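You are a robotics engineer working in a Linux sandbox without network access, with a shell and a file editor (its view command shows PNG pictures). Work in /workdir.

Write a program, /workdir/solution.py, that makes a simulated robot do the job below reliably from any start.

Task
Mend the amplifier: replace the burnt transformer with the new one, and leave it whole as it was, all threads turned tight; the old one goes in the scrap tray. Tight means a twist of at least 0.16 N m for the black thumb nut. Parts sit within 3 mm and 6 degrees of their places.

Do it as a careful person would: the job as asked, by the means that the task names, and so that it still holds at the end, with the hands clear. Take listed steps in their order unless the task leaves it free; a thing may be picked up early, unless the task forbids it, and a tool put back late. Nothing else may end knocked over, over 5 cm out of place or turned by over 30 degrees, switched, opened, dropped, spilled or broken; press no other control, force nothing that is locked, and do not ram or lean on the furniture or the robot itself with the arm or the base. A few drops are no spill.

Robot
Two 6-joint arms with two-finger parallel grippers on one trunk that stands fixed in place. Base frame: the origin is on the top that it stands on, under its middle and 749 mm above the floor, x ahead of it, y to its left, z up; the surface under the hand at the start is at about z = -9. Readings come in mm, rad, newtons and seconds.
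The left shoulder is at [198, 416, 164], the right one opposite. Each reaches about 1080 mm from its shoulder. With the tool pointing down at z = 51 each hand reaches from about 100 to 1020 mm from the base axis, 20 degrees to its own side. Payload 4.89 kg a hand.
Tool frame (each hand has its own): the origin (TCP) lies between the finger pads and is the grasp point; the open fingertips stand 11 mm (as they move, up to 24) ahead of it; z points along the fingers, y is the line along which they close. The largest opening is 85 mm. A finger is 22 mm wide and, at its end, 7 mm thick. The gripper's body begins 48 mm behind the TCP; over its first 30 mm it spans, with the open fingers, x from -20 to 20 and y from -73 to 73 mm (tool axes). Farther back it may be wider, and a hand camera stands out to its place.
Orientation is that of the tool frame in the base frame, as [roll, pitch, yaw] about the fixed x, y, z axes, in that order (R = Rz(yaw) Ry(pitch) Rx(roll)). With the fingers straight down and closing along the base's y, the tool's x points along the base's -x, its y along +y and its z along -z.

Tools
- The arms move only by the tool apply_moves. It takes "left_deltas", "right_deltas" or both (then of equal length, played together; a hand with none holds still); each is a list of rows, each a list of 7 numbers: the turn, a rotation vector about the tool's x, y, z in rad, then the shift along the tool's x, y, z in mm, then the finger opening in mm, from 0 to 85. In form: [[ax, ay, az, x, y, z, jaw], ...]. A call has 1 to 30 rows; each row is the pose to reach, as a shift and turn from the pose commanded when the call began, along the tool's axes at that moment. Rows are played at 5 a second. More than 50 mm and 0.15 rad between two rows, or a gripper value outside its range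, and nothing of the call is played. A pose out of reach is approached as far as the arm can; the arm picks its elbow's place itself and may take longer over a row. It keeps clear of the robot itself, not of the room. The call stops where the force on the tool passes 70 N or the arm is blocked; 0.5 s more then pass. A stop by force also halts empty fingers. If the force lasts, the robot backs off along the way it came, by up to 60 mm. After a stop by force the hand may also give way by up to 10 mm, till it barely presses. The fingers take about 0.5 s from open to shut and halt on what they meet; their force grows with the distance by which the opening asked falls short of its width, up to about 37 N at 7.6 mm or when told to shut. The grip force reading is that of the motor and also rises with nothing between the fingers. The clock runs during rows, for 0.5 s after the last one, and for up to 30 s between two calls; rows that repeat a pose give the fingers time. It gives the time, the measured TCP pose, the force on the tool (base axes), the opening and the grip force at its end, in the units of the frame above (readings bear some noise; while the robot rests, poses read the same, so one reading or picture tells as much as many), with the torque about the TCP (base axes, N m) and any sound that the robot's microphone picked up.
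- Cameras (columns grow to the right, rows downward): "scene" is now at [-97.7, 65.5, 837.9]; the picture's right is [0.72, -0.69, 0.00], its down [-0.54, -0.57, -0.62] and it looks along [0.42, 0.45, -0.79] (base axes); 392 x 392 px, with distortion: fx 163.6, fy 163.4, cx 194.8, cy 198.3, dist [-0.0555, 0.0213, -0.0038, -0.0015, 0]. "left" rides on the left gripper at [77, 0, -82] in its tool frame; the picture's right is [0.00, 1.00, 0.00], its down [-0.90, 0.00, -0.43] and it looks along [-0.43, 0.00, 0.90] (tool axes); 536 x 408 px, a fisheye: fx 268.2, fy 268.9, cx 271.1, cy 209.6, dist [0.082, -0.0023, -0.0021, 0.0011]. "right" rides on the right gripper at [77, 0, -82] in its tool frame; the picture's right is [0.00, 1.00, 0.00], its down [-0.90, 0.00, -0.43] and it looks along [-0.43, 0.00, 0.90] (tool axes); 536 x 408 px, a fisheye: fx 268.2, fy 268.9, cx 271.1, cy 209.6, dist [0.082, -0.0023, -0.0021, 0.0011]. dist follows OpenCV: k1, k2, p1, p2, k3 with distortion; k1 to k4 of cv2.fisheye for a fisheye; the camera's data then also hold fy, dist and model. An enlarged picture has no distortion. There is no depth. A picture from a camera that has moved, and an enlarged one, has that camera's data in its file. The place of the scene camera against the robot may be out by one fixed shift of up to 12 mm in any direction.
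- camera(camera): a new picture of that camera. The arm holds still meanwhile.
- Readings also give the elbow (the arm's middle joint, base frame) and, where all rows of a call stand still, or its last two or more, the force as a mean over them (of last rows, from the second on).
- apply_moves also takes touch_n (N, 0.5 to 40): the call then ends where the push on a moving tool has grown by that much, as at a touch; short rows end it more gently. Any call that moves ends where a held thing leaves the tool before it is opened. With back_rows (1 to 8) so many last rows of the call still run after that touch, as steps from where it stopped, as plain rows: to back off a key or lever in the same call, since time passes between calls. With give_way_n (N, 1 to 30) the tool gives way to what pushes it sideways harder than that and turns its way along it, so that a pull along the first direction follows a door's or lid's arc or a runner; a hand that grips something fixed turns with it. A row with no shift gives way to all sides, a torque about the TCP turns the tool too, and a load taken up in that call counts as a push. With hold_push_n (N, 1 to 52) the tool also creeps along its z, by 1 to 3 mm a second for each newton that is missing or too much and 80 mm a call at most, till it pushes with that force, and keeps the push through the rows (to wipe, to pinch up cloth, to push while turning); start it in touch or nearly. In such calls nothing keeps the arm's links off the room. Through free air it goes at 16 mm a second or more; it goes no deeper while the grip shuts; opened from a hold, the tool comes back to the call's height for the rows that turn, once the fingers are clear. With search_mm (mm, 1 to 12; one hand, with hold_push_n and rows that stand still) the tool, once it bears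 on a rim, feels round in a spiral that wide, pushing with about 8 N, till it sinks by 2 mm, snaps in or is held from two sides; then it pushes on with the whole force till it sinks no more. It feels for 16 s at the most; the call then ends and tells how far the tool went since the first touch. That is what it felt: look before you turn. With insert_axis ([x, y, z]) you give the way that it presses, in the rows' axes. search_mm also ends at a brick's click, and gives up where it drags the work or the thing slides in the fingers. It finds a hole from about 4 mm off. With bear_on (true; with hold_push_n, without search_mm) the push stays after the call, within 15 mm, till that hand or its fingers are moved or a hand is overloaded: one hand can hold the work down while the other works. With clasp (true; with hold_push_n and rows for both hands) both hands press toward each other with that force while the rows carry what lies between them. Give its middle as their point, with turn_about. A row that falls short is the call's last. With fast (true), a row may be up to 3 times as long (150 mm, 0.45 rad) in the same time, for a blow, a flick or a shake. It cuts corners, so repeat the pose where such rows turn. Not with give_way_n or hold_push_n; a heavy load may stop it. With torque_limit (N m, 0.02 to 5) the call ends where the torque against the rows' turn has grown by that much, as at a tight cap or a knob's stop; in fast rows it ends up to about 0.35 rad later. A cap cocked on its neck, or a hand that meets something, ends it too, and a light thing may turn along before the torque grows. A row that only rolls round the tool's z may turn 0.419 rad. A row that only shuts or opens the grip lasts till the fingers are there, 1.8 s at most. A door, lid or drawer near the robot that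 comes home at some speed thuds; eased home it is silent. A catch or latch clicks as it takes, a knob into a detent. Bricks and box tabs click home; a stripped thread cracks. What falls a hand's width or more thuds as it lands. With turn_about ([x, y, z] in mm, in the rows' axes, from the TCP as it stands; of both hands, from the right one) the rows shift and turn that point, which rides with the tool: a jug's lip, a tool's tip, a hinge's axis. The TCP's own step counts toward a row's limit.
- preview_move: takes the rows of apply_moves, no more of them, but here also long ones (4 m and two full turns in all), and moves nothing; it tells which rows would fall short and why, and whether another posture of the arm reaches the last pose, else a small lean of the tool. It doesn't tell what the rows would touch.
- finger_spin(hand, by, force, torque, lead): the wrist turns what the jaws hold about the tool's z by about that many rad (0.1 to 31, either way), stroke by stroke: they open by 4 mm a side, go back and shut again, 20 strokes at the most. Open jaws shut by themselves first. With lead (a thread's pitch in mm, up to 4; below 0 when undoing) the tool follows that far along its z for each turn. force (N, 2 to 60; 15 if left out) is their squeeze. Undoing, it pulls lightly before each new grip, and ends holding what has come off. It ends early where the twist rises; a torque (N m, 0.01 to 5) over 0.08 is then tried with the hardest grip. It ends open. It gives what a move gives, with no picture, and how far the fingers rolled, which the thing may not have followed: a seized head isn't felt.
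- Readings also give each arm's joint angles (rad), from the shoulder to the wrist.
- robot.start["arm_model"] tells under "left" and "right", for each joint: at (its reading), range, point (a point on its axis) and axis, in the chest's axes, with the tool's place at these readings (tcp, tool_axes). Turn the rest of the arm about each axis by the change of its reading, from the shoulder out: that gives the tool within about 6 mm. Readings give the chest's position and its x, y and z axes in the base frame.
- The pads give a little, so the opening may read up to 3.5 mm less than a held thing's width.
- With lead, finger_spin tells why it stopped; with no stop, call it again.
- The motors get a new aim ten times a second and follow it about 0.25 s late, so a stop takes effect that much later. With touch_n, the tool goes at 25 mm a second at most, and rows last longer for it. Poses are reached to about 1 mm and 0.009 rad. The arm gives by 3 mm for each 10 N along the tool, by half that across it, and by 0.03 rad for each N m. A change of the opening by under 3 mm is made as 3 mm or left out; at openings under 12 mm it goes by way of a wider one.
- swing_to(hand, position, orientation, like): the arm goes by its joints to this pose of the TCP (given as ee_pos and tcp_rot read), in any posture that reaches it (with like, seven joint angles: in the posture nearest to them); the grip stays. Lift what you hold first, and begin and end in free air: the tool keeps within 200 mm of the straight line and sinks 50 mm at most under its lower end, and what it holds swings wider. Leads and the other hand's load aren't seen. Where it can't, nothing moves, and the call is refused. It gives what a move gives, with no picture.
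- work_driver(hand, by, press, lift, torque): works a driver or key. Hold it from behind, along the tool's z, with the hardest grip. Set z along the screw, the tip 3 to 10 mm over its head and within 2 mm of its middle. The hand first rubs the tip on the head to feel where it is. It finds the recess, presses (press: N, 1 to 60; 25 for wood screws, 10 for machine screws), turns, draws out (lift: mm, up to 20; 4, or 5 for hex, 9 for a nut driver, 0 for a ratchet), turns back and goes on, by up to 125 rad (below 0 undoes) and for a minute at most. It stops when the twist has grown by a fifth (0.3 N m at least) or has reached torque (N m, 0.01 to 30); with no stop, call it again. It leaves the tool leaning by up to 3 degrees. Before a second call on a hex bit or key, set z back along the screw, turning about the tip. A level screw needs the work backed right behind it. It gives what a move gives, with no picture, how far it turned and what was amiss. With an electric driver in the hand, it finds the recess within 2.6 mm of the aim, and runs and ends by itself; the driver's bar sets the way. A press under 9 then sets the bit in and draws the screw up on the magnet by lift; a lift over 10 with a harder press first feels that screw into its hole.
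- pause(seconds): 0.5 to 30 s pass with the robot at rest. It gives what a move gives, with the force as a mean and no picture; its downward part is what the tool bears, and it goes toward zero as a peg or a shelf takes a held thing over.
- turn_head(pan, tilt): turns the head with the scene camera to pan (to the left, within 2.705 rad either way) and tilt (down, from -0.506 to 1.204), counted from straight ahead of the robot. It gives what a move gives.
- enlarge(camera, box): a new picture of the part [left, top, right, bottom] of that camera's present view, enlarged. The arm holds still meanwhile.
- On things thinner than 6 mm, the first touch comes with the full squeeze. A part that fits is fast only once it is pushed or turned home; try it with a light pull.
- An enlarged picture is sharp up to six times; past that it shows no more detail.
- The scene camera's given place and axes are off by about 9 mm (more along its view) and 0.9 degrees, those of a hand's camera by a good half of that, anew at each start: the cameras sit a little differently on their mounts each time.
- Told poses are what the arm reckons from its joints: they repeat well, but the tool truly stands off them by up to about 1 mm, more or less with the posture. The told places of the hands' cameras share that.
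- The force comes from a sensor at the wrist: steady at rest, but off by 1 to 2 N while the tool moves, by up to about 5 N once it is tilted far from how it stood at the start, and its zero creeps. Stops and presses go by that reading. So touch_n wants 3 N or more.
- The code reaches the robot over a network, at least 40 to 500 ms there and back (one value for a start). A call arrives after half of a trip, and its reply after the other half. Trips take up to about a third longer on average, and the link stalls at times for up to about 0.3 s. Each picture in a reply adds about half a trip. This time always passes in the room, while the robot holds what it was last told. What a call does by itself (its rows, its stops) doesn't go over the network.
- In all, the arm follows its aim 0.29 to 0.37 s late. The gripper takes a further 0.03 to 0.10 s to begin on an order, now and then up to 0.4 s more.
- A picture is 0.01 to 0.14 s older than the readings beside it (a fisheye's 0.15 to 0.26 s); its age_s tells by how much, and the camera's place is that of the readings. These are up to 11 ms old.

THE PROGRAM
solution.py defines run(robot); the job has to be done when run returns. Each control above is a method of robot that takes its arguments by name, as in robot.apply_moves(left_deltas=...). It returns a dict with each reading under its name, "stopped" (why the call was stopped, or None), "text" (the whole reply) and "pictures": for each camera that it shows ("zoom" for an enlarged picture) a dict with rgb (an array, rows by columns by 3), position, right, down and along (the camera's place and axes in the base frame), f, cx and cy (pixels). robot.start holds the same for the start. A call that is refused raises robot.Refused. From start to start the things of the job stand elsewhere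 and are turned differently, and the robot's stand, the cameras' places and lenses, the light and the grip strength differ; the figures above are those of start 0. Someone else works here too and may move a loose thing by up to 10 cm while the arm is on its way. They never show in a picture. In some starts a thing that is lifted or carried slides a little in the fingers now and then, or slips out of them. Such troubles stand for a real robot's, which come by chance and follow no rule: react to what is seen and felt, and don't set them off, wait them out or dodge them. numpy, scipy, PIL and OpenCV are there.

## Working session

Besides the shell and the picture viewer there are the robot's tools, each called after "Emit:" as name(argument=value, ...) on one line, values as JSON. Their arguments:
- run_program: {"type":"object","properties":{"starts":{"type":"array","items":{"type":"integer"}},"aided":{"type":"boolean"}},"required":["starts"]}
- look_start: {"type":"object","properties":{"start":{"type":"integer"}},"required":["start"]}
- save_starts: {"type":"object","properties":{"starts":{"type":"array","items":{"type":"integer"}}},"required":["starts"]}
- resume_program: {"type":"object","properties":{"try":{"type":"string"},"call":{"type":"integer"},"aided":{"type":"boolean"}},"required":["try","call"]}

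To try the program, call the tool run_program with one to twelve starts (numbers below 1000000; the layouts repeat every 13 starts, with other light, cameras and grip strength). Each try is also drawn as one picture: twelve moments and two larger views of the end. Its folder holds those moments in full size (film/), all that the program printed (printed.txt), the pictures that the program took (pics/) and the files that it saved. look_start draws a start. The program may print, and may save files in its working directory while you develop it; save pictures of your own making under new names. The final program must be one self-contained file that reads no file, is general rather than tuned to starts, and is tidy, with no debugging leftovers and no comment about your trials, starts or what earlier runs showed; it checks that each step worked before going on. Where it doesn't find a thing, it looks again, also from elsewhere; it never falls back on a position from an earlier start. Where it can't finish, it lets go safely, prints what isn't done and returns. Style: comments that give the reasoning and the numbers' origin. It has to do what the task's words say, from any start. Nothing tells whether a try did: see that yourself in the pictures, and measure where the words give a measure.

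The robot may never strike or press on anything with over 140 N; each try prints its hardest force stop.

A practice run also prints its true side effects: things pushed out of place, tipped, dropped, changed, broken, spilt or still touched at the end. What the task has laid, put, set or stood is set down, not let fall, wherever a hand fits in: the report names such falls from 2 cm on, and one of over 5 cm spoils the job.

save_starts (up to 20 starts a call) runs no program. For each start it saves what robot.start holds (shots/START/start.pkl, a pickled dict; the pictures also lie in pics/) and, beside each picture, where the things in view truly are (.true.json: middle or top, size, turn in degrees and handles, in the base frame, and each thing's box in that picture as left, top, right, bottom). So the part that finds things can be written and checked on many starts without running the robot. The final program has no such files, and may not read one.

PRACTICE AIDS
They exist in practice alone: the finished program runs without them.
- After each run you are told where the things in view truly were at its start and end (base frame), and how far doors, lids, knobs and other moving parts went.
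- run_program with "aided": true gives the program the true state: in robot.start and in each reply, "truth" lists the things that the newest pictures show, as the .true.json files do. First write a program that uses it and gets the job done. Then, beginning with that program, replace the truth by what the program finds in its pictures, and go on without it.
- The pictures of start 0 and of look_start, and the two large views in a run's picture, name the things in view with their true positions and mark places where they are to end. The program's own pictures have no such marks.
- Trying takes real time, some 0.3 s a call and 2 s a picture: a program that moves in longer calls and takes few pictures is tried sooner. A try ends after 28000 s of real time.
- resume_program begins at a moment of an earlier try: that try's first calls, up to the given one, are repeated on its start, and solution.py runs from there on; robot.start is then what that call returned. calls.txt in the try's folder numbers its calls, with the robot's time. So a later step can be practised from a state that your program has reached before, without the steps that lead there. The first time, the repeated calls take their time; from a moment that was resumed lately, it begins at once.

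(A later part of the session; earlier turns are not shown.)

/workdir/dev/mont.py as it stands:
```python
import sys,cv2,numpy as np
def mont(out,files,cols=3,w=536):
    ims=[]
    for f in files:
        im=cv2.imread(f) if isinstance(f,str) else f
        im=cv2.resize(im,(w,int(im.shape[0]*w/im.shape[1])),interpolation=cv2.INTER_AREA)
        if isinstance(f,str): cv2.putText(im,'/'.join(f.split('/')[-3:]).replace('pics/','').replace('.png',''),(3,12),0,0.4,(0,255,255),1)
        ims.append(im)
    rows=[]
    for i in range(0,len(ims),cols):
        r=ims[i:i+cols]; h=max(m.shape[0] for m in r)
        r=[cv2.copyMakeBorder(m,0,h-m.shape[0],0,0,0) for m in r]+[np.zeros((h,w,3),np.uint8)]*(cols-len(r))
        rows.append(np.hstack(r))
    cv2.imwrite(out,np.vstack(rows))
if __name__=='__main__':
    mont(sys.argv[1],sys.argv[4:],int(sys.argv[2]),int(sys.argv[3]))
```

View /tmp/a.png

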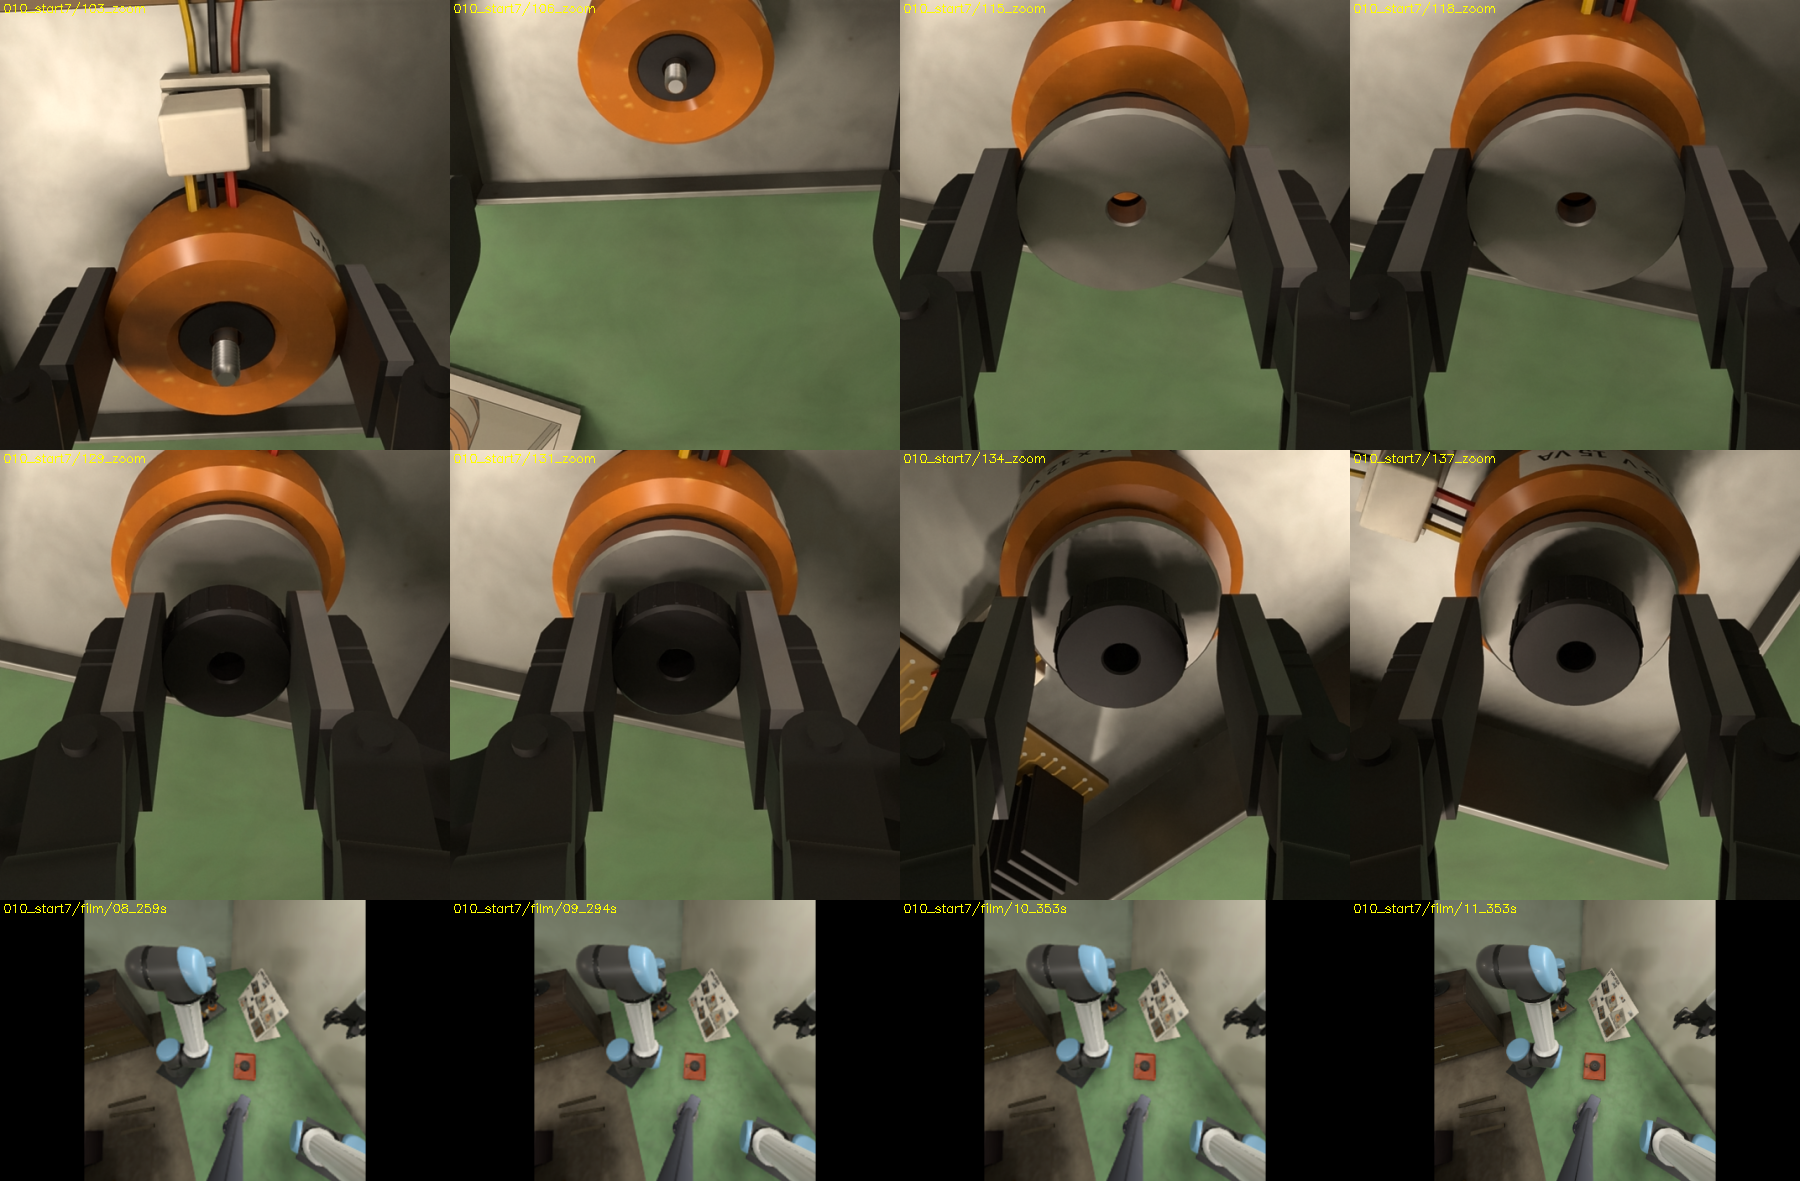

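```bash
mkdir -p /workdir/src; cd /workdir; cat > dev/c1.py <<'E'
import numpy as np, cv2, pickle, time
from scipy.spatial.transform import Rotation as Rot
np.set_printoptions(precision=2, suppress=True, linewidth=200)
UP = np.array([0,0,1.])
def unit(v): return v/np.linalg.norm(v)
def heading(a): return np.array([np.cos(a), np.sin(a), 0.])
def down(yaw, lean=0.0):
    return (Rot.from_euler('z', yaw) * Rot.from_euler('y', np.pi + lean)).as_matrix()
class Arm:
    def __init__(s, robot, hand):
        s.r = robot; s.h = hand; s.last = robot.start; s.jaw = 85.
        m = robot.start['arm_model'][hand]
        s.base = np.array(m['point'][0])*[1,1,0]
        s.side = float((np.array(m['tcp'])-m['point'][0]) @ m['axis'][1])
    def pose(s):
        return np.array(s.last[s.h+'_ee_pos']), Rot.from_euler('xyz', s.last[s.h+'_tcp_rot']).as_matrix()
    def neutral(s, p, axis):
        w = (p - 242*axis - s.base)[:2]
        a = np.arctan2(w[1], w[0]) - np.arcsin(np.clip(s.side/np.linalg.norm(w), -1, 1))
        x = unit(np.cross(heading(a+np.pi/2), axis))
        return np.column_stack([x, np.cross(axis, x), axis])
    def roll(s, p, R):
        x = s.neutral(p, R[:,2]).T @ R[:,0]
        return np.arctan2(x[1], x[0])
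    def rolled(s, p, axis, roll):
        return s.neutral(p, axis) @ Rot.from_euler('z', roll).as_matrix()
    def path(s, p0, R0, p1, R1, step):
        a0, a1 = s.roll(p0, R0), s.roll(p1, R1)
        r0, r1 = (np.linalg.norm((p - s.base)[:2]) for p in (p0, p1))
        def at(t):
            p = p0 + t*(p1-p0); out = (p - s.base)*[1,1,0]
            p = p + unit(out)*max(0, min(290, r0+t*(r1-r0)) - np.linalg.norm(out))
            return p, s.rolled(p, unit(R0[:,2]+t*(R1[:,2]-R0[:,2])), a0+t*(a1-a0))
        n = 1
        while True:
            P = [at(t) for t in np.linspace(0, 1, n+1)]
            worst = max(max(np.linalg.norm(b[0]-a[0])/step, Rot.from_matrix(a[1].T@b[1]).magnitude()/0.14) for a, b in zip(P, P[1:]))
            if worst <= 1: return P[1:]
            n = max(n+1, int(n*worst))
    def rows(s, P):
        p0, R0 = s.pose()
        return [[*map(float, Rot.from_matrix(R0.T@R).as_rotvec()), *map(float, R0.T@(p-p0)), float(s.jaw)] for p, R in P]
    def go(s, p, R=None, step=40, **kw):
        p0, R0 = s.pose()
        P = s.path(p0, R0, np.array(p, float), R0 if R is None else R, step)
        for i in range(0, len(P), 20):
            s.last = s.r.apply_moves(**{s.h+'_deltas': s.rows(P[i:i+20])}, **kw)
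            x = extra(s.last)
            if x: print('  !', x)
            if s.last['stopped']: break
        return s.last
    def say(s, tag=''):
        L = s.last; h = s.h
        print(tag, 't', L['time'], 'p', L[h+'_ee_pos'], 'rot', L[h+'_tcp_rot'], 'F', L[h+'_ft_force'], 'w', L[h+'_grip_width'], 'q', L[h+'_joint angles'], 'roll %.3f' % s.roll(*s.pose()))
def extra(r):
    return ' | '.join(l for l in r['text'].split('\n') if not l.startswith(('time','left_','right_','chest','head','left joints','right joints')))
def run(robot):
    L = Arm(robot, 'left'); Rr = Arm(robot, 'right'); V = []; T = {}
    def shot(tag, target=None, rad=60):
        p, R = L.pose()
        if target is None:
            r = robot.camera(camera='left'); pic = r['pictures']['left']
        else:
            d = R.T @ (target - p) - [78, 0, -81]
            c = np.array([d[1], d @ [-0.903, 0, -0.43], d @ [-0.43, 0, 0.903]])
            th = np.arctan2(np.hypot(*c[:2]), c[2]); uv = 268.5*th*(1+0.082*th*th)*unit(c[:2]+1e-9) + [271, 210]
            h = 268.5*rad/np.linalg.norm(d)
            box = [float(v) for v in np.round([max(0,uv[0]-h), max(0,uv[1]-h), min(536,uv[0]+h), min(408,uv[1]+h)])]
            r = robot.enlarge(camera='left', box=box); pic = r['pictures']['zoom']
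        for t in r['truth']:
            if 'centre' in t: T[t['name']] = t
        V.append(dict(tag=tag, pic=pic, p=p, R=R, jaw=L.last['left_grip_width'], truth=dict(T)))
    p, R = Rr.pose(); o = (p - Rr.base)*[1,1,0]
    Rr.go(p*[1,1,0] + [0,0,max(p[2], 340)])
    Rr.go(Rr.base + unit(o)*340 + [0,0,340]); Rr.say()
    p, R = L.pose(); L.say()
    if p[2] < 310: L.go([p[0], p[1], 310])
    for az in np.radians([48, -2, -52]):
        L.go(L.base + 340*heading(az) + 310*UP, down(az, 0.44)); L.say(); shot('survey')
    c = np.array(T['scrap tray']['centre']); az = np.arctan2(*(c-L.base)[1::-1]); R = down(az, 0.44)
    L.go(c + 260*UP - R@[78,0,-81], R); L.say(); shot('tray', c, 130)
    t = T['new transformer']; c = np.array(t['centre']) - 11*heading(np.radians(t['yaw'])); az = np.arctan2(*(c-L.base)[1::-1]); R = down(az, 0.44)
    L.go(c + 210*UP - R@[78,0,-81], R); L.say(); shot('new', c, 65)
    n = np.array(T['black thumb nut']['centre']) + 7*UP; az = np.arctan2(*(n-L.base)[1::-1]); R = down(az, 0.44)
    L.go(n + 230*UP - R@[78,0,-81], R); L.say(); shot('over'); shot('stack', n-25*UP, 75)
    for roll, out, side, h in ((0, 75, 0, 70), (2.1, 10, 45, 70), (2.1, 0, 0, 40), (0, 0, 0, 80), (-2.1, 10, -45, 70), (-2.1, 0, 0, 40), (0,0,0,35)):
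        p = n + out*heading(az) + side*heading(az+np.pi/2) + h*UP
        L.go(p, L.rolled(p, -UP, roll)); L.say(); shot('stack', n-25*UP, 65)
    L.jaw = 0.
    L.go(n + 32*UP); shot('stack', n-25*UP, 65)
    for k in range(2):
        L.go(n + 15*UP, step=1, touch_n=4); L.say('touch'); V.append(dict(tag='touch', p=L.pose()[0], F=L.last['left_ft_force']))
        L.go(n + 30*UP); L.say()
    pickle.dump(V, open('views.pkl', 'wb'))
E
cp dev/c1.py solution.py
```

```text
(no output)
```

Emit:
run_program(starts=[2,7], aided=true)

```text
start 2: the program ran to its end; ended at 56 s after 36 calls; force stops 0; side effects: none; picture: runs/011_start2/film.png
truly, at the start (base frame, mm): amplifier chassis middle [286.0, 495.0, 23.0], turned -72.0 degrees; new transformer middle [179.0, 273.0, 11.0], turned 28.0 degrees; clamp disc middle [277.0, 548.0, 39.0], turned -72.0 degrees; black thumb nut middle [277.0, 548.0, 50.0], turned -72.0 degrees; burnt transformer middle [281.0, 537.0, 21.0], turned -72.0 degrees; scrap tray top [169.0, 104.0, 1.0], turned 90.0 degrees; scrap tray middle [169.0, 104.0, 9.0], turned -90.0 degrees; amplifier leaflet middle [552.0, 371.0, 129.0], turned -93.0 degrees
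truly, at the end (base frame, mm): amplifier chassis middle [286.0, 495.0, 23.0], turned -72.0 degrees; new transformer middle [179.0, 273.0, 11.0], turned 28.0 degrees; clamp disc middle [277.0, 548.0, 38.0], turned -72.0 degrees; black thumb nut middle [277.0, 548.0, 50.0], turned -72.0 degrees; burnt transformer middle [281.0, 537.0, 21.0], turned -72.0 degrees; scrap tray top [169.0, 104.0, 1.0], turned 90.0 degrees; amplifier leaflet middle [552.0, 371.0, 129.0], turned -93.0 degrees; scrap tray middle [169.0, 104.0, 9.0], turned -90.0 degrees
s the arm can: row 5 (row 5: the arm would meet the other arm; short by 19.0 mm and 0.035 rad)
 t 15.3 p [190.5, 78.6, 177.3] rot [-3.14, -0.436, 1.932] F [0.9, -0.7, -0.7] w 85.3 q [0.915, -0.01, 0.0, 1.979, 1.546, 1.693, -0.267] roll 0.268
 t 17.6 p [189.7, 238.9, 114.3] rot [3.14, -0.436, 2.194] F [0.6, -1.9, 0.5] w 85.3 q [0.525, -0.326, 0.0, 2.414, 1.686, 1.747, -0.387] roll 0.387
 t 21.7 p [307.7, 566.6, 182.2] rot [3.138, -0.438, -2.604] F [1.0, -0.9, -0.7] w 85.3 q [-0.883, -0.218, 0.0, 2.147, 1.515, 1.717, -0.314] roll 0.315
 t 24.5 p [342.0, 585.9, 127.5] rot [3.138, -0.002, -2.185] F [0.0, 0.0, 0.6] w 85.3 q [-0.951, -0.337, 0.0, 2.429, 2.091, 1.574, 0.005] roll -0.006
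 t 28.6 p [263.0, 592.2, 126.3] rot [3.138, -0.002, 2.265] F [0.6, 0.5, 0.8] w 85.3 q [-1.23, -0.579, 0.0, 2.548, 1.974, 1.571, -2.107] roll 2.107
 t 30.3 p [276.5, 547.7, 97.4] rot [3.14, 0.002, 2.136] F [0.1, 0.9, 0.1] w 85.3 q [-1.098, -0.593, 0.0, 2.632, 2.04, 1.567, -2.103] roll 2.103
 t 34.6 p [276.9, 547.8, 136.5] rot [3.14, 0.0, -2.045] F [-0.1, 0.0, -0.4] w 85.3 q [-1.091, -0.654, 0.0, 2.543, 1.888, 1.573, 0.005] roll -0.005
 t 38.7 p [309.2, 514.1, 127.1] rot [3.14, 0.004, -0.152] F [-0.7, 0.1, -0.7] w 85.3 q [-0.887, -0.572, 0.0, 2.541, 1.965, 1.573, 2.103] roll -2.105
 t 40.5 p [276.7, 547.5, 96.7] rot [3.14, -0.005, 0.049] F [0.4, -0.7, 0.6] w 85.3 q [-1.1, -0.593, 0.0, 2.635, 2.044, 1.566, 2.091] roll -2.092
 t 44.8 p [277.2, 548.5, 92.8] rot [-3.14, -0.004, -2.047] F [0.0, -0.6, 0.4] w 85.3 q [-1.096, -0.572, 0.0, 2.637, 2.059, 1.569, -0.002] roll 0.000
  ! stopped in row 12 (left hand): the force on the tool changed by as much as was asked; the commanded pose now lies on the row's line, as far along as the tool got
touch t 50.5 p [276.8, 547.8, 80.1] rot [-3.14, -0.005, -2.045] F [0.2, 0.1, 0.9] w 0.0 q [-1.096, -0.545, 0.0, 2.665, 2.115, 1.569, 0.0] roll -0.001
 t 51.6 p [277.3, 548.6, 87.1] rot [-3.14, -0.005, -2.045] F [-0.1, 0.3, 0.6] w 0.0 q [-1.096, -0.559, 0.0, 2.649, 2.086, 1.569, 0.0] roll -0.002
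  ! stopped in row 10 (left hand): the force on the tool changed by as much as was asked; the commanded pose now lies on the row's line, as far along as the tool got
touch t 54.4 p [276.8, 547.6, 80.1] rot [-3.14, -0.005, -2.045] F [-0.2, -0.1, 1.2] w 0.0 q [-1.096, -0.545, 0.0, 2.665, 2.115, 1.569, 0.0] roll -0.002
 t 55.5 p [277.3, 548.2, 87.0] rot [-3.14, -0.005, -2.045] F [-0.4, -0.5, -0.3] w 0.0 q [-1.096, -0.559, 0.0, 2.649, 2.086, 1.569, 0.002] roll -0.003

start 7: the program ran to its end; ended at 49 s after 36 calls; force stops 0; side effects: none; picture: runs/011_start7/film.png
truly, at the start (base frame, mm): amplifier chassis middle [484.0, 511.0, 25.0], turned 163.0 degrees; new transformer middle [383.0, 280.0, 12.0], turned -46.0 degrees; clamp disc middle [536.0, 486.0, 42.0], turned 163.0 degrees; black thumb nut middle [536.0, 486.0, 55.0], turned 24.0 degrees; burnt transformer middle [525.0, 489.0, 23.0], turned 163.0 degrees; scrap tray top [246.0, 80.0, 2.0], turned 24.0 degrees; scrap tray middle [246.0, 80.0, 10.0], turned -156.0 degrees; amplifier leaflet middle [641.0, 166.0, 123.0], turned -137.0 degrees
truly, at the end (base frame, mm): amplifier chassis middle [484.0, 511.0, 25.0], turned 163.0 degrees; new transformer middle [383.0, 280.0, 12.0], turned -46.0 degrees; clamp disc middle [536.0, 486.0, 42.0], turned 163.0 degrees; black thumb nut middle [536.0, 486.0, 55.0], turned 24.0 degrees; burnt transformer middle [525.0, 489.0, 23.0], turned 163.0 degrees; scrap tray top [246.0, 80.0, 2.0], turned 24.0 degrees; amplifier leaflet middle [641.0, 166.0, 123.0], turned -137.0 degrees; scrap tray middle [246.0, 80.0, 10.0], turned -156.0 degrees
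t [-3.14, -0.436, 2.231] F [-0.8, 0.6, -0.1] w 85.2 q [0.6, -0.147, 0.0, 1.752, 1.187, 1.698, -0.283] roll 0.283
 t 13.9 p [264.3, 49.1, 163.5] rot [3.138, -0.445, 2.073] F [-1.4, 0.7, -0.1] w 85.2 q [0.813, 0.147, 0.0, 1.847, 1.562, 1.684, -0.232] roll 0.232
 t 16.5 p [408.1, 274.7, 114.5] rot [-3.135, -0.436, 2.746] F [-1.3, 0.2, -0.1] w 85.2 q [0.108, 0.094, 0.0, 2.049, 1.721, 1.684, -0.262] roll 0.261
 t 19.1 p [571.5, 490.4, 185.9] rot [-3.14, -0.44, -3.006] F [-1.2, 0.1, -0.1] w 85.2 q [-0.354, 0.337, 0.0, 1.541, 1.445, 1.663, -0.199] roll 0.200
 t 21.3 p [610.7, 496.2, 132.4] rot [3.131, -0.003, -2.759] F [0.4, -0.3, -0.2] w 85.2 q [-0.377, 0.248, 0.0, 1.861, 2.107, 1.581, 0.005] roll -0.006
 t 25.3 p [540.2, 532.3, 131.5] rot [3.135, 0.002, 1.541] F [0.8, 0.0, 0.2] w 85.2 q [-0.508, 0.105, 0.0, 2.042, 2.15, 1.566, -2.108] roll 2.108
 t 26.8 p [536.0, 486.1, 102.4] rot [3.138, 0.0, 1.468] F [0.5, 0.3, 0.3] w 85.2 q [-0.422, 0.122, 0.0, 2.114, 2.239, 1.569, -2.094] roll 2.095
 t 30.8 p [535.8, 485.9, 141.6] rot [3.14, 0.0, -2.719] F [-0.2, -0.1, -0.3] w 85.2 q [-0.419, 0.065, 0.0, 2.056, 2.119, 1.573, 0.003] roll -0.003
 t 34.9 p [552.1, 442.2, 132.2] rot [3.138, 0.007, -0.721] F [0.5, 0.6, 0.5] w 85.2 q [-0.318, 0.108, 0.0, 2.033, 2.136, 1.574, 2.103] roll -2.102
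 t 36.3 p [536.8, 486.4, 101.7] rot [-3.142, -0.007, -0.627] F [0.4, -0.7, 0.4] w 85.2 q [-0.424, 0.126, 0.0, 2.112, 2.241, 1.566, 2.091] roll -2.091
 t 40.4 p [536.2, 485.8, 97.0] rot [3.141, 0.002, -2.721] F [0.0, 0.0, 0.4] w 85.2 q [-0.421, 0.133, 0.0, 2.117, 2.251, 1.571, 0.0] roll -0.001
  ! stopped in row 9 (left hand): the force on the tool changed by as much as was asked; the commanded pose now lies on the row's line, as far along as the tool got
touch t 45.1 p [535.9, 485.7, 86.5] rot [3.141, 0.0, -2.719] F [-0.6, 0.2, 1.1] w 0.0 q [-0.421, 0.152, 0.0, 2.129, 2.281, 1.571, 0.002] roll -0.003
 t 46.0 p [536.0, 485.8, 91.5] rot [3.141, 0.0, -2.719] F [0.1, 0.3, -0.3] w 0.0 q [-0.421, 0.141, 0.0, 2.124, 2.267, 1.571, 0.002] roll -0.003
  ! stopped in row 8 (left hand): the force on the tool changed by as much as was asked; the commanded pose now lies on the row's line, as far along as the tool got
touch t 48.2 p [535.8, 486.1, 86.5] rot [3.141, 0.0, -2.719] F [-0.1, 0.0, 0.6] w 0.0 q [-0.422, 0.152, 0.0, 2.131, 2.281, 1.571, 0.002] roll -0.002
 t 49.2 p [535.4, 486.5, 91.7] rot [3.141, 0.0, -2.719] F [0.4, 0.4, 0.4] w 0.0 q [-0.422, 0.141, 0.0, 2.124, 2.267, 1.571, 0.002] roll -0.001
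```

```bash
cd /workdir; ls runs/011_start2; python3 - <<'E'
s=open('dev/c1.py').read()
s=s.replace("UP = np","import functools\nprint=functools.partial(print,file=open('log.txt','w'),flush=True)\nUP = np",1)
s=s.replace("Rr.base + unit(o)*340","Rr.base + heading(0.7)*290")
open('dev/c1.py','w').write(s); open('solution.py','w').write(s)
E
python3 dev/mont.py /tmp/a.png 5 380 $(ls runs/011_start2/pics/*.png | tail -15)
```

```text
calls.txt
film
film.png
pics
printed.txt
solution.py
views.pkl
```

View /tmp/a.png

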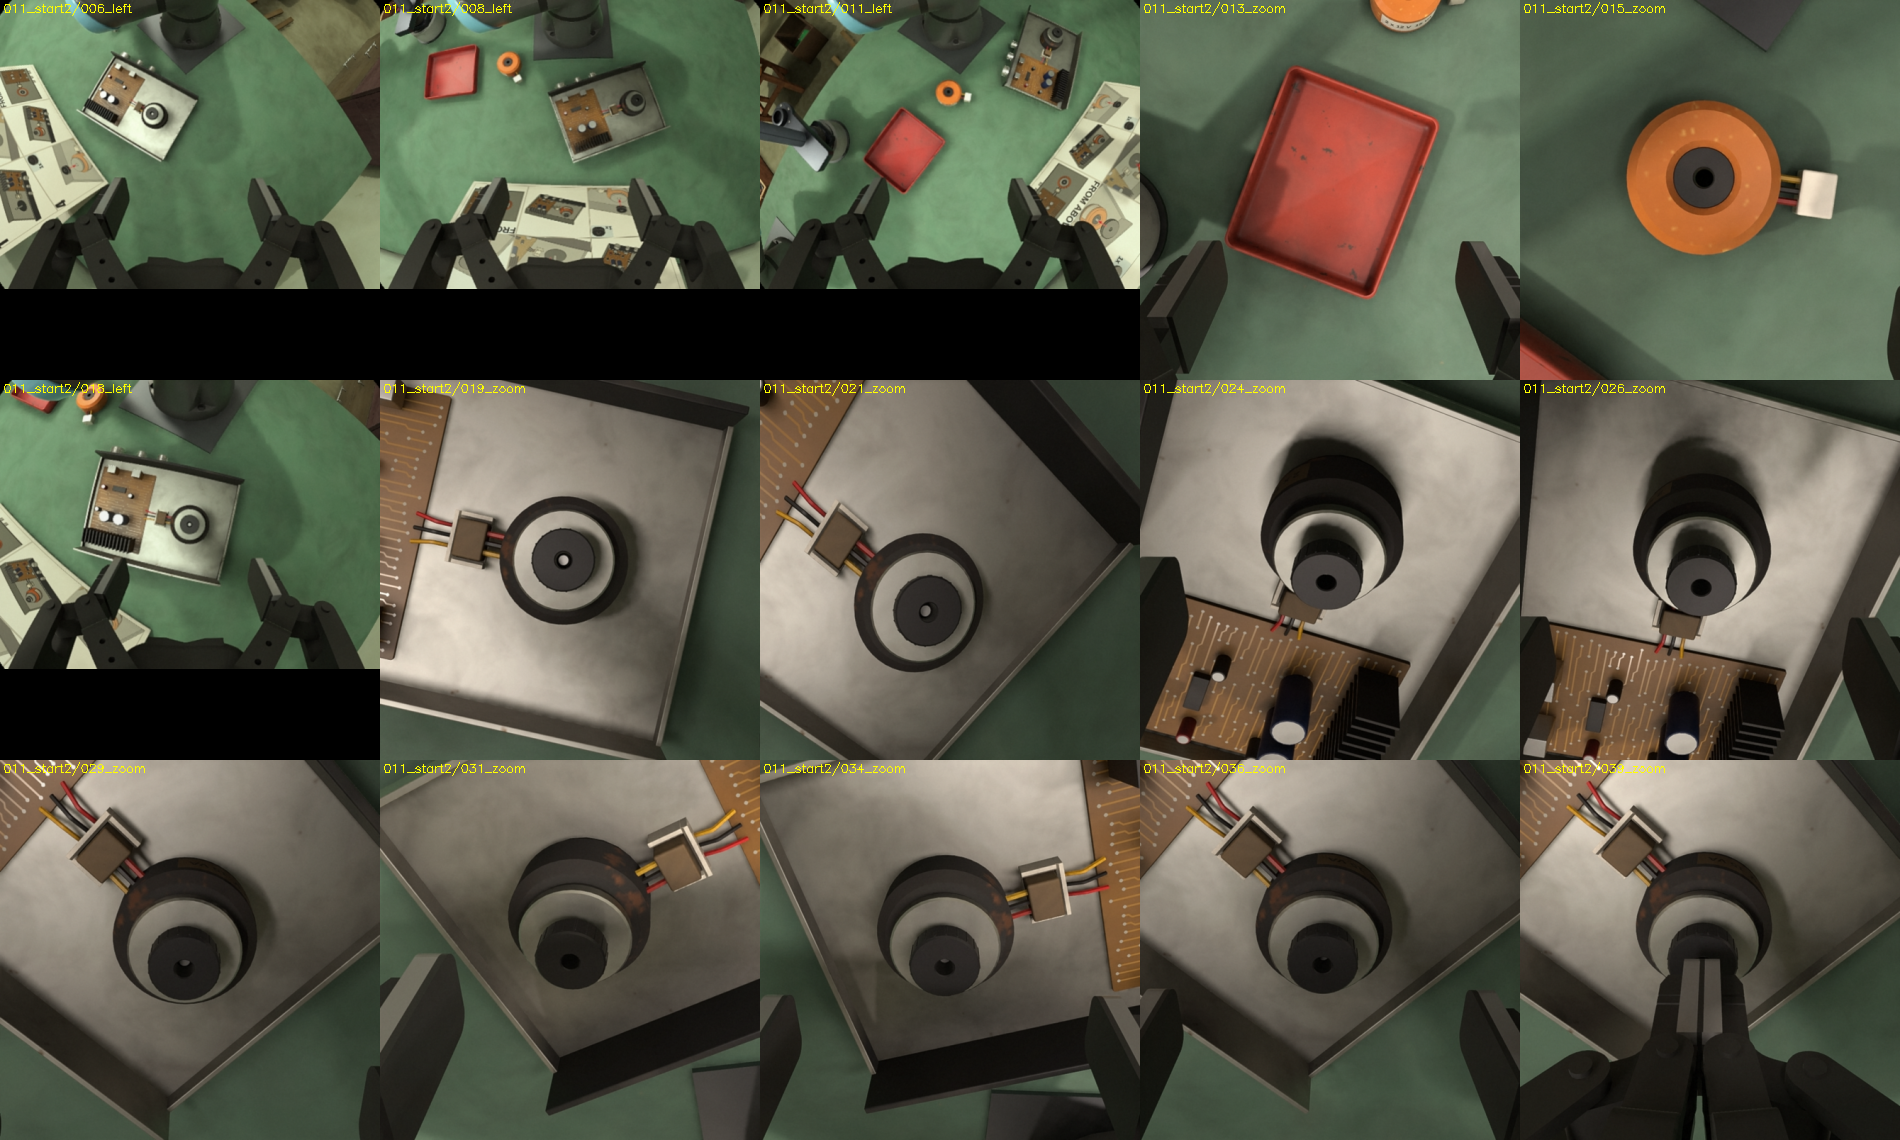

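Emit:
run_program(starts=[13,14,3,4,5,6,8,9,10,11,12], aided=true)

```text
start 13: the program ran to its end; ended at 50 s after 36 calls; force stops 0; side effects: none; picture: runs/012_start13/film.png
truly, at the start (base frame, mm): amplifier chassis middle [290.0, 542.0, 17.0], turned -123.0 degrees; new transformer middle [226.0, 273.0, 5.0], turned 106.0 degrees; clamp disc middle [326.0, 582.0, 32.0], turned -123.0 degrees; black thumb nut middle [326.0, 582.0, 44.0], turned 154.0 degrees; burnt transformer middle [320.0, 573.0, 14.0], turned -123.0 degrees; scrap tray top [343.0, 117.0, -5.0], turned 105.0 degrees; scrap tray middle [343.0, 117.0, 3.0], turned -75.0 degrees; amplifier leaflet middle [572.0, 341.0, 116.0], turned -80.0 degrees
truly, at the end (base frame, mm): amplifier chassis middle [290.0, 542.0, 17.0], turned -123.0 degrees; new transformer middle [226.0, 273.0, 5.0], turned 106.0 degrees; clamp disc middle [326.0, 582.0, 32.0], turned -123.0 degrees; black thumb nut middle [326.0, 582.0, 44.0], turned 154.0 degrees; burnt transformer middle [320.0, 573.0, 14.0], turned -123.0 degrees; scrap tray top [343.0, 117.0, -5.0], turned 105.0 degrees; amplifier leaflet middle [572.0, 341.0, 116.0], turned -80.0 degrees; dimmer switch middle [334.0, -481.0, 20.0], turned -75.0 degrees

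start 14: the program ran to its end; ended at 60 s after 35 calls; force stops 0; side effects: none; picture: runs/012_start14/film.png
truly, at the start (base frame, mm): amplifier chassis middle [527.0, 436.0, 22.0], turned -116.0 degrees; new transformer middle [425.0, 289.0, 10.0], turned 139.0 degrees; clamp disc middle [556.0, 478.0, 36.0], turned -116.0 degrees; black thumb nut middle [556.0, 478.0, 47.0], turned -116.0 degrees; burnt transformer middle [552.0, 468.0, 19.0], turned -116.0 degrees; scrap tray top [206.0, 94.0, 1.0], turned 62.0 degrees; amplifier leaflet middle [583.0, 80.0, 127.0], turned -132.0 degrees; scrap tray middle [206.0, 94.0, 10.0], turned -118.0 degrees
truly, at the end (base frame, mm): amplifier chassis middle [527.0, 436.0, 22.0], turned -116.0 degrees; new transformer middle [425.0, 289.0, 10.0], turned 139.0 degrees; clamp disc middle [556.0, 478.0, 36.0], turned -116.0 degrees; black thumb nut middle [556.0, 478.0, 47.0], turned -116.0 degrees; burnt transformer middle [552.0, 468.0, 19.0], turned -116.0 degrees; scrap tray top [206.0, 94.0, 1.0], turned 62.0 degrees; amplifier leaflet middle [583.0, 80.0, 127.0], turned -132.0 degrees

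start 3: the program ran to its end; ended at 57 s after 36 calls; force stops 0; side effects: none; picture: runs/012_start3/film.png
truly, at the start (base frame, mm): amplifier chassis middle [202.0, 623.0, 25.0], turned -84.0 degrees; new transformer middle [454.0, 556.0, 12.0], turned 124.0 degrees; clamp disc middle [205.0, 680.0, 41.0], turned -84.0 degrees; black thumb nut middle [205.0, 680.0, 54.0], turned 29.0 degrees; burnt transformer middle [206.0, 668.0, 22.0], turned -84.0 degrees; scrap tray top [152.0, 202.0, 2.0], turned 96.0 degrees; amplifier leaflet middle [614.0, 334.0, 127.0], turned -96.0 degrees
truly, at the end (base frame, mm): amplifier chassis middle [202.0, 623.0, 25.0], turned -84.0 degrees; new transformer middle [454.0, 556.0, 12.0], turned 124.0 degrees; clamp disc middle [205.0, 680.0, 41.0], turned -84.0 degrees; black thumb nut middle [205.0, 680.0, 54.0], turned 29.0 degrees; burnt transformer middle [206.0, 668.0, 22.0], turned -84.0 degrees; scrap tray top [152.0, 202.0, 2.0], turned 96.0 degrees; dimmer switch middle [251.0, -394.0, 26.0], turned -85.0 degrees; blue battery middle [245.0, -469.0, 15.0], turned -89.0 degrees; lantern deck middle [366.0, -514.0, 17.0], turned -80.0 degrees; blue battery middle [239.0, -539.0, 15.0], turned 77.0 degrees

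start 4: the program ran to its end; ended at 45 s after 35 calls; force stops 0; side effects: none; picture: runs/012_start4/film.png
truly, at the start (base frame, mm): amplifier chassis middle [475.0, 475.0, 24.0], turned -139.0 degrees; new transformer middle [397.0, 250.0, 11.0], turned -98.0 degrees; clamp disc middle [522.0, 504.0, 39.0], turned -139.0 degrees; black thumb nut middle [522.0, 504.0, 50.0], turned -139.0 degrees; burnt transformer middle [513.0, 497.0, 21.0], turned -139.0 degrees; scrap tray top [287.0, 124.0, 1.0], turned 37.0 degrees; amplifier leaflet middle [589.0, 164.0, 123.0], turned -134.0 degrees; scrap tray middle [287.0, 124.0, 9.0], turned -143.0 degrees
truly, at the end (base frame, mm): amplifier chassis middle [475.0, 475.0, 24.0], turned -139.0 degrees; new transformer middle [397.0, 250.0, 11.0], turned -98.0 degrees; clamp disc middle [522.0, 504.0, 39.0], turned -139.0 degrees; black thumb nut middle [522.0, 504.0, 50.0], turned -139.0 degrees; burnt transformer middle [513.0, 497.0, 21.0], turned -139.0 degrees; scrap tray top [287.0, 124.0, 1.0], turned 37.0 degrees; amplifier leaflet middle [589.0, 164.0, 123.0], turned -134.0 degrees

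start 5: the program ran to its end; ended at 56 s after 35 calls; force stops 0; side effects: none; picture: runs/012_start5/film.png
truly, at the start (base frame, mm): amplifier chassis middle [458.0, 522.0, 25.0], turned -87.0 degrees; new transformer middle [229.0, 356.0, 12.0], turned -88.0 degrees; clamp disc middle [464.0, 579.0, 41.0], turned -87.0 degrees; black thumb nut middle [464.0, 579.0, 54.0], turned 94.0 degrees; burnt transformer middle [465.0, 568.0, 22.0], turned -87.0 degrees; scrap tray top [282.0, 122.0, 2.0], turned -135.0 degrees; amplifier leaflet middle [591.0, 167.0, 127.0], turned -134.0 degrees; scrap tray middle [282.0, 122.0, 10.0], turned 45.0 degrees
truly, at the end (base frame, mm): amplifier chassis middle [458.0, 522.0, 25.0], turned -87.0 degrees; new transformer middle [229.0, 356.0, 12.0], turned -88.0 degrees; clamp disc middle [464.0, 579.0, 41.0], turned -87.0 degrees; black thumb nut middle [464.0, 579.0, 54.0], turned 94.0 degrees; burnt transformer middle [465.0, 568.0, 22.0], turned -87.0 degrees; scrap tray top [282.0, 122.0, 2.0], turned -135.0 degrees; amplifier leaflet middle [591.0, 167.0, 127.0], turned -134.0 degrees

start 6: the program ran to its end; ended at 54 s after 36 calls; force stops 0; side effects: none; picture: runs/012_start6/film.png
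truly, at the start (base frame, mm): amplifier chassis middle [293.0, 591.0, 18.0], turned -145.0 degrees; new transformer middle [286.0, 331.0, 5.0], turned 111.0 degrees; clamp disc middle [342.0, 615.0, 33.0], turned -145.0 degrees; black thumb nut middle [342.0, 615.0, 45.0], turned 13.0 degrees; burnt transformer middle [332.0, 608.0, 15.0], turned -145.0 degrees; scrap tray top [258.0, 160.0, -5.0], turned 88.0 degrees; amplifier leaflet middle [562.0, 297.0, 119.0], turned -84.0 degrees; scrap tray middle [258.0, 160.0, 4.0], turned -92.0 degrees
truly, at the end (base frame, mm): amplifier chassis middle [293.0, 591.0, 18.0], turned -145.0 degrees; new transformer middle [286.0, 331.0, 5.0], turned 111.0 degrees; clamp disc middle [342.0, 615.0, 33.0], turned -145.0 degrees; black thumb nut middle [342.0, 615.0, 45.0], turned 13.0 degrees; burnt transformer middle [332.0, 608.0, 15.0], turned -145.0 degrees; scrap tray top [258.0, 160.0, -5.0], turned 88.0 degrees; amplifier leaflet middle [562.0, 297.0, 119.0], turned -84.0 degrees; dimmer switch middle [206.0, -442.0, 17.0], turned -86.0 degrees; blue battery middle [198.0, -517.0, 8.0], turned -90.0 degrees

start 8: the program ran to its end; ended at 51 s after 36 calls; force stops 0; side effects: none; picture: runs/012_start8/film.png
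truly, at the start (base frame, mm): amplifier chassis middle [195.0, 685.0, 22.0], turned -34.0 degrees; new transformer middle [225.0, 444.0, 9.0], turned -74.0 degrees; clamp disc middle [153.0, 723.0, 38.0], turned -34.0 degrees; black thumb nut middle [153.0, 723.0, 51.0], turned 157.0 degrees; burnt transformer middle [163.0, 717.0, 19.0], turned -34.0 degrees; scrap tray top [279.0, 284.0, -1.0], turned 96.0 degrees; scrap tray middle [279.0, 284.0, 7.0], turned -84.0 degrees; amplifier leaflet middle [568.0, 523.0, 125.0], turned -86.0 degrees
truly, at the end (base frame, mm): amplifier chassis middle [195.0, 685.0, 22.0], turned -34.0 degrees; new transformer middle [225.0, 444.0, 9.0], turned -74.0 degrees; clamp disc middle [153.0, 723.0, 38.0], turned -34.0 degrees; black thumb nut middle [153.0, 723.0, 51.0], turned 157.0 degrees; burnt transformer middle [163.0, 717.0, 19.0], turned -34.0 degrees; scrap tray top [279.0, 284.0, -1.0], turned 96.0 degrees; dimmer switch middle [261.0, -388.0, 21.0], turned -81.0 degrees; blue battery middle [260.0, -463.0, 12.0], turned -85.0 degrees; lantern deck middle [384.0, -500.0, 11.0], turned -76.0 degrees; blue battery middle [259.0, -533.0, 12.0], turned 81.0 degrees

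start 9: the program ran to its end; ended at 50 s after 36 calls; force stops 0; side effects: none; picture: runs/012_start9/film.png
truly, at the start (base frame, mm): amplifier chassis middle [236.0, 675.0, 20.0], turned -138.0 degrees; new transformer middle [235.0, 473.0, 8.0], turned -23.0 degrees; clamp disc middle [279.0, 703.0, 34.0], turned -138.0 degrees; black thumb nut middle [279.0, 703.0, 45.0], turned -138.0 degrees; burnt transformer middle [271.0, 696.0, 17.0], turned -138.0 degrees; scrap tray top [255.0, 270.0, -1.0], turned 94.0 degrees; amplifier leaflet middle [497.0, 342.0, 123.0], turned -85.0 degrees; scrap tray middle [255.0, 270.0, 6.0], turned -86.0 degrees; lantern deck middle [281.0, -490.0, 13.0], turned -81.0 degrees; dimmer switch middle [169.0, -367.0, 23.0], turned -86.0 degrees
truly, at the end (base frame, mm): amplifier chassis middle [236.0, 675.0, 20.0], turned -138.0 degrees; new transformer middle [235.0, 473.0, 8.0], turned -23.0 degrees; clamp disc middle [279.0, 703.0, 34.0], turned -138.0 degrees; black thumb nut middle [279.0, 703.0, 45.0], turned -138.0 degrees; burnt transformer middle [271.0, 696.0, 17.0], turned -138.0 degrees; scrap tray top [255.0, 270.0, -1.0], turned 94.0 degrees; dimmer switch middle [169.0, -367.0, 23.0], turned -86.0 degrees; blue battery middle [161.0, -442.0, 12.0], turned -90.0 degrees; lantern deck middle [281.0, -490.0, 13.0], turned -81.0 degrees; amplifier leaflet middle [497.0, 342.0, 123.0], turned -85.0 degrees; scrap tray middle [255.0, 270.0, 6.0], turned -86.0 degrees; blue battery middle [153.0, -511.0, 12.0], turned 76.0 degrees

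start 10: the program ran to its end; ended at 55 s after 36 calls; force stops 0; side effects: none; picture: runs/012_start10/film.png
truly, at the start (base frame, mm): amplifier chassis middle [463.0, 462.0, 22.0], turned -96.0 degrees; new transformer middle [239.0, 350.0, 9.0], turned -179.0 degrees; clamp disc middle [478.0, 517.0, 38.0], turned -96.0 degrees; black thumb nut middle [478.0, 517.0, 51.0], turned -25.0 degrees; burnt transformer middle [477.0, 505.0, 19.0], turned -96.0 degrees; scrap tray top [212.0, 72.0, -2.0], turned 18.0 degrees; amplifier leaflet middle [620.0, 153.0, 134.0], turned -127.0 degrees; scrap tray middle [212.0, 72.0, 6.0], turned -162.0 degrees
truly, at the end (base frame, mm): amplifier chassis middle [463.0, 462.0, 22.0], turned -96.0 degrees; new transformer middle [239.0, 350.0, 9.0], turned -179.0 degrees; clamp disc middle [478.0, 517.0, 38.0], turned -96.0 degrees; black thumb nut middle [478.0, 517.0, 51.0], turned -25.0 degrees; burnt transformer middle [477.0, 505.0, 19.0], turned -96.0 degrees; scrap tray top [212.0, 72.0, -2.0], turned 18.0 degrees; amplifier leaflet middle [620.0, 153.0, 134.0], turned -127.0 degrees

start 11: the program ran to its end; ended at 46 s after 36 calls; force stops 0; side effects: none; picture: runs/012_start11/film.png
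truly, at the start (base frame, mm): amplifier chassis middle [243.0, 598.0, 22.0], turned -36.0 degrees; new transformer middle [301.0, 396.0, 10.0], turned -11.0 degrees; clamp disc middle [206.0, 635.0, 37.0], turned -36.0 degrees; black thumb nut middle [206.0, 635.0, 48.0], turned -36.0 degrees; burnt transformer middle [215.0, 629.0, 20.0], turned -36.0 degrees; scrap tray top [125.0, 244.0, 1.0], turned -153.0 degrees; scrap tray middle [125.0, 244.0, 9.0], turned 27.0 degrees
truly, at the end (base frame, mm): amplifier chassis middle [243.0, 598.0, 22.0], turned -36.0 degrees; new transformer middle [301.0, 396.0, 10.0], turned -11.0 degrees; clamp disc middle [206.0, 635.0, 37.0], turned -36.0 degrees; black thumb nut middle [206.0, 635.0, 48.0], turned -36.0 degrees; burnt transformer middle [215.0, 629.0, 20.0], turned -36.0 degrees; scrap tray top [125.0, 244.0, 1.0], turned -153.0 degrees; amplifier leaflet middle [527.0, 431.0, 120.0], turned -92.0 degrees; scrap tray middle [125.0, 244.0, 9.0], turned 27.0 degrees; dimmer switch middle [254.0, -525.0, 26.0], turned -78.0 degrees

start 12: the program ran to its end; ended at 47 s after 36 calls; force stops 0; side effects: none; picture: runs/012_start12/film.png
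truly, at the start (base frame, mm): amplifier chassis middle [310.0, 690.0, 16.0], turned -96.0 degrees; new transformer middle [302.0, 469.0, 4.0], turned -47.0 degrees; clamp disc middle [323.0, 741.0, 31.0], turned -96.0 degrees; black thumb nut middle [323.0, 741.0, 43.0], turned -74.0 degrees; burnt transformer middle [322.0, 731.0, 14.0], turned -96.0 degrees; scrap tray top [225.0, 199.0, -5.0], turned 90.0 degrees; scrap tray middle [225.0, 199.0, 3.0], turned -90.0 degrees
truly, at the end (base frame, mm): amplifier chassis middle [310.0, 690.0, 16.0], turned -96.0 degrees; new transformer middle [302.0, 469.0, 4.0], turned -47.0 degrees; clamp disc middle [323.0, 741.0, 31.0], turned -96.0 degrees; black thumb nut middle [323.0, 741.0, 43.0], turned -74.0 degrees; burnt transformer middle [322.0, 731.0, 14.0], turned -96.0 degrees; scrap tray top [225.0, 199.0, -5.0], turned 90.0 degrees; amplifier leaflet middle [543.0, 560.0, 131.0], turned -88.0 degrees; dimmer switch middle [316.0, -378.0, 17.0], turned -76.0 degrees; blue battery middle [320.0, -453.0, 8.0], turned -80.0 degrees; blue battery middle [325.0, -523.0, 8.0], turned 86.0 degrees; lantern deck middle [447.0, -480.0, 9.0], turned -71.0 degrees
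```

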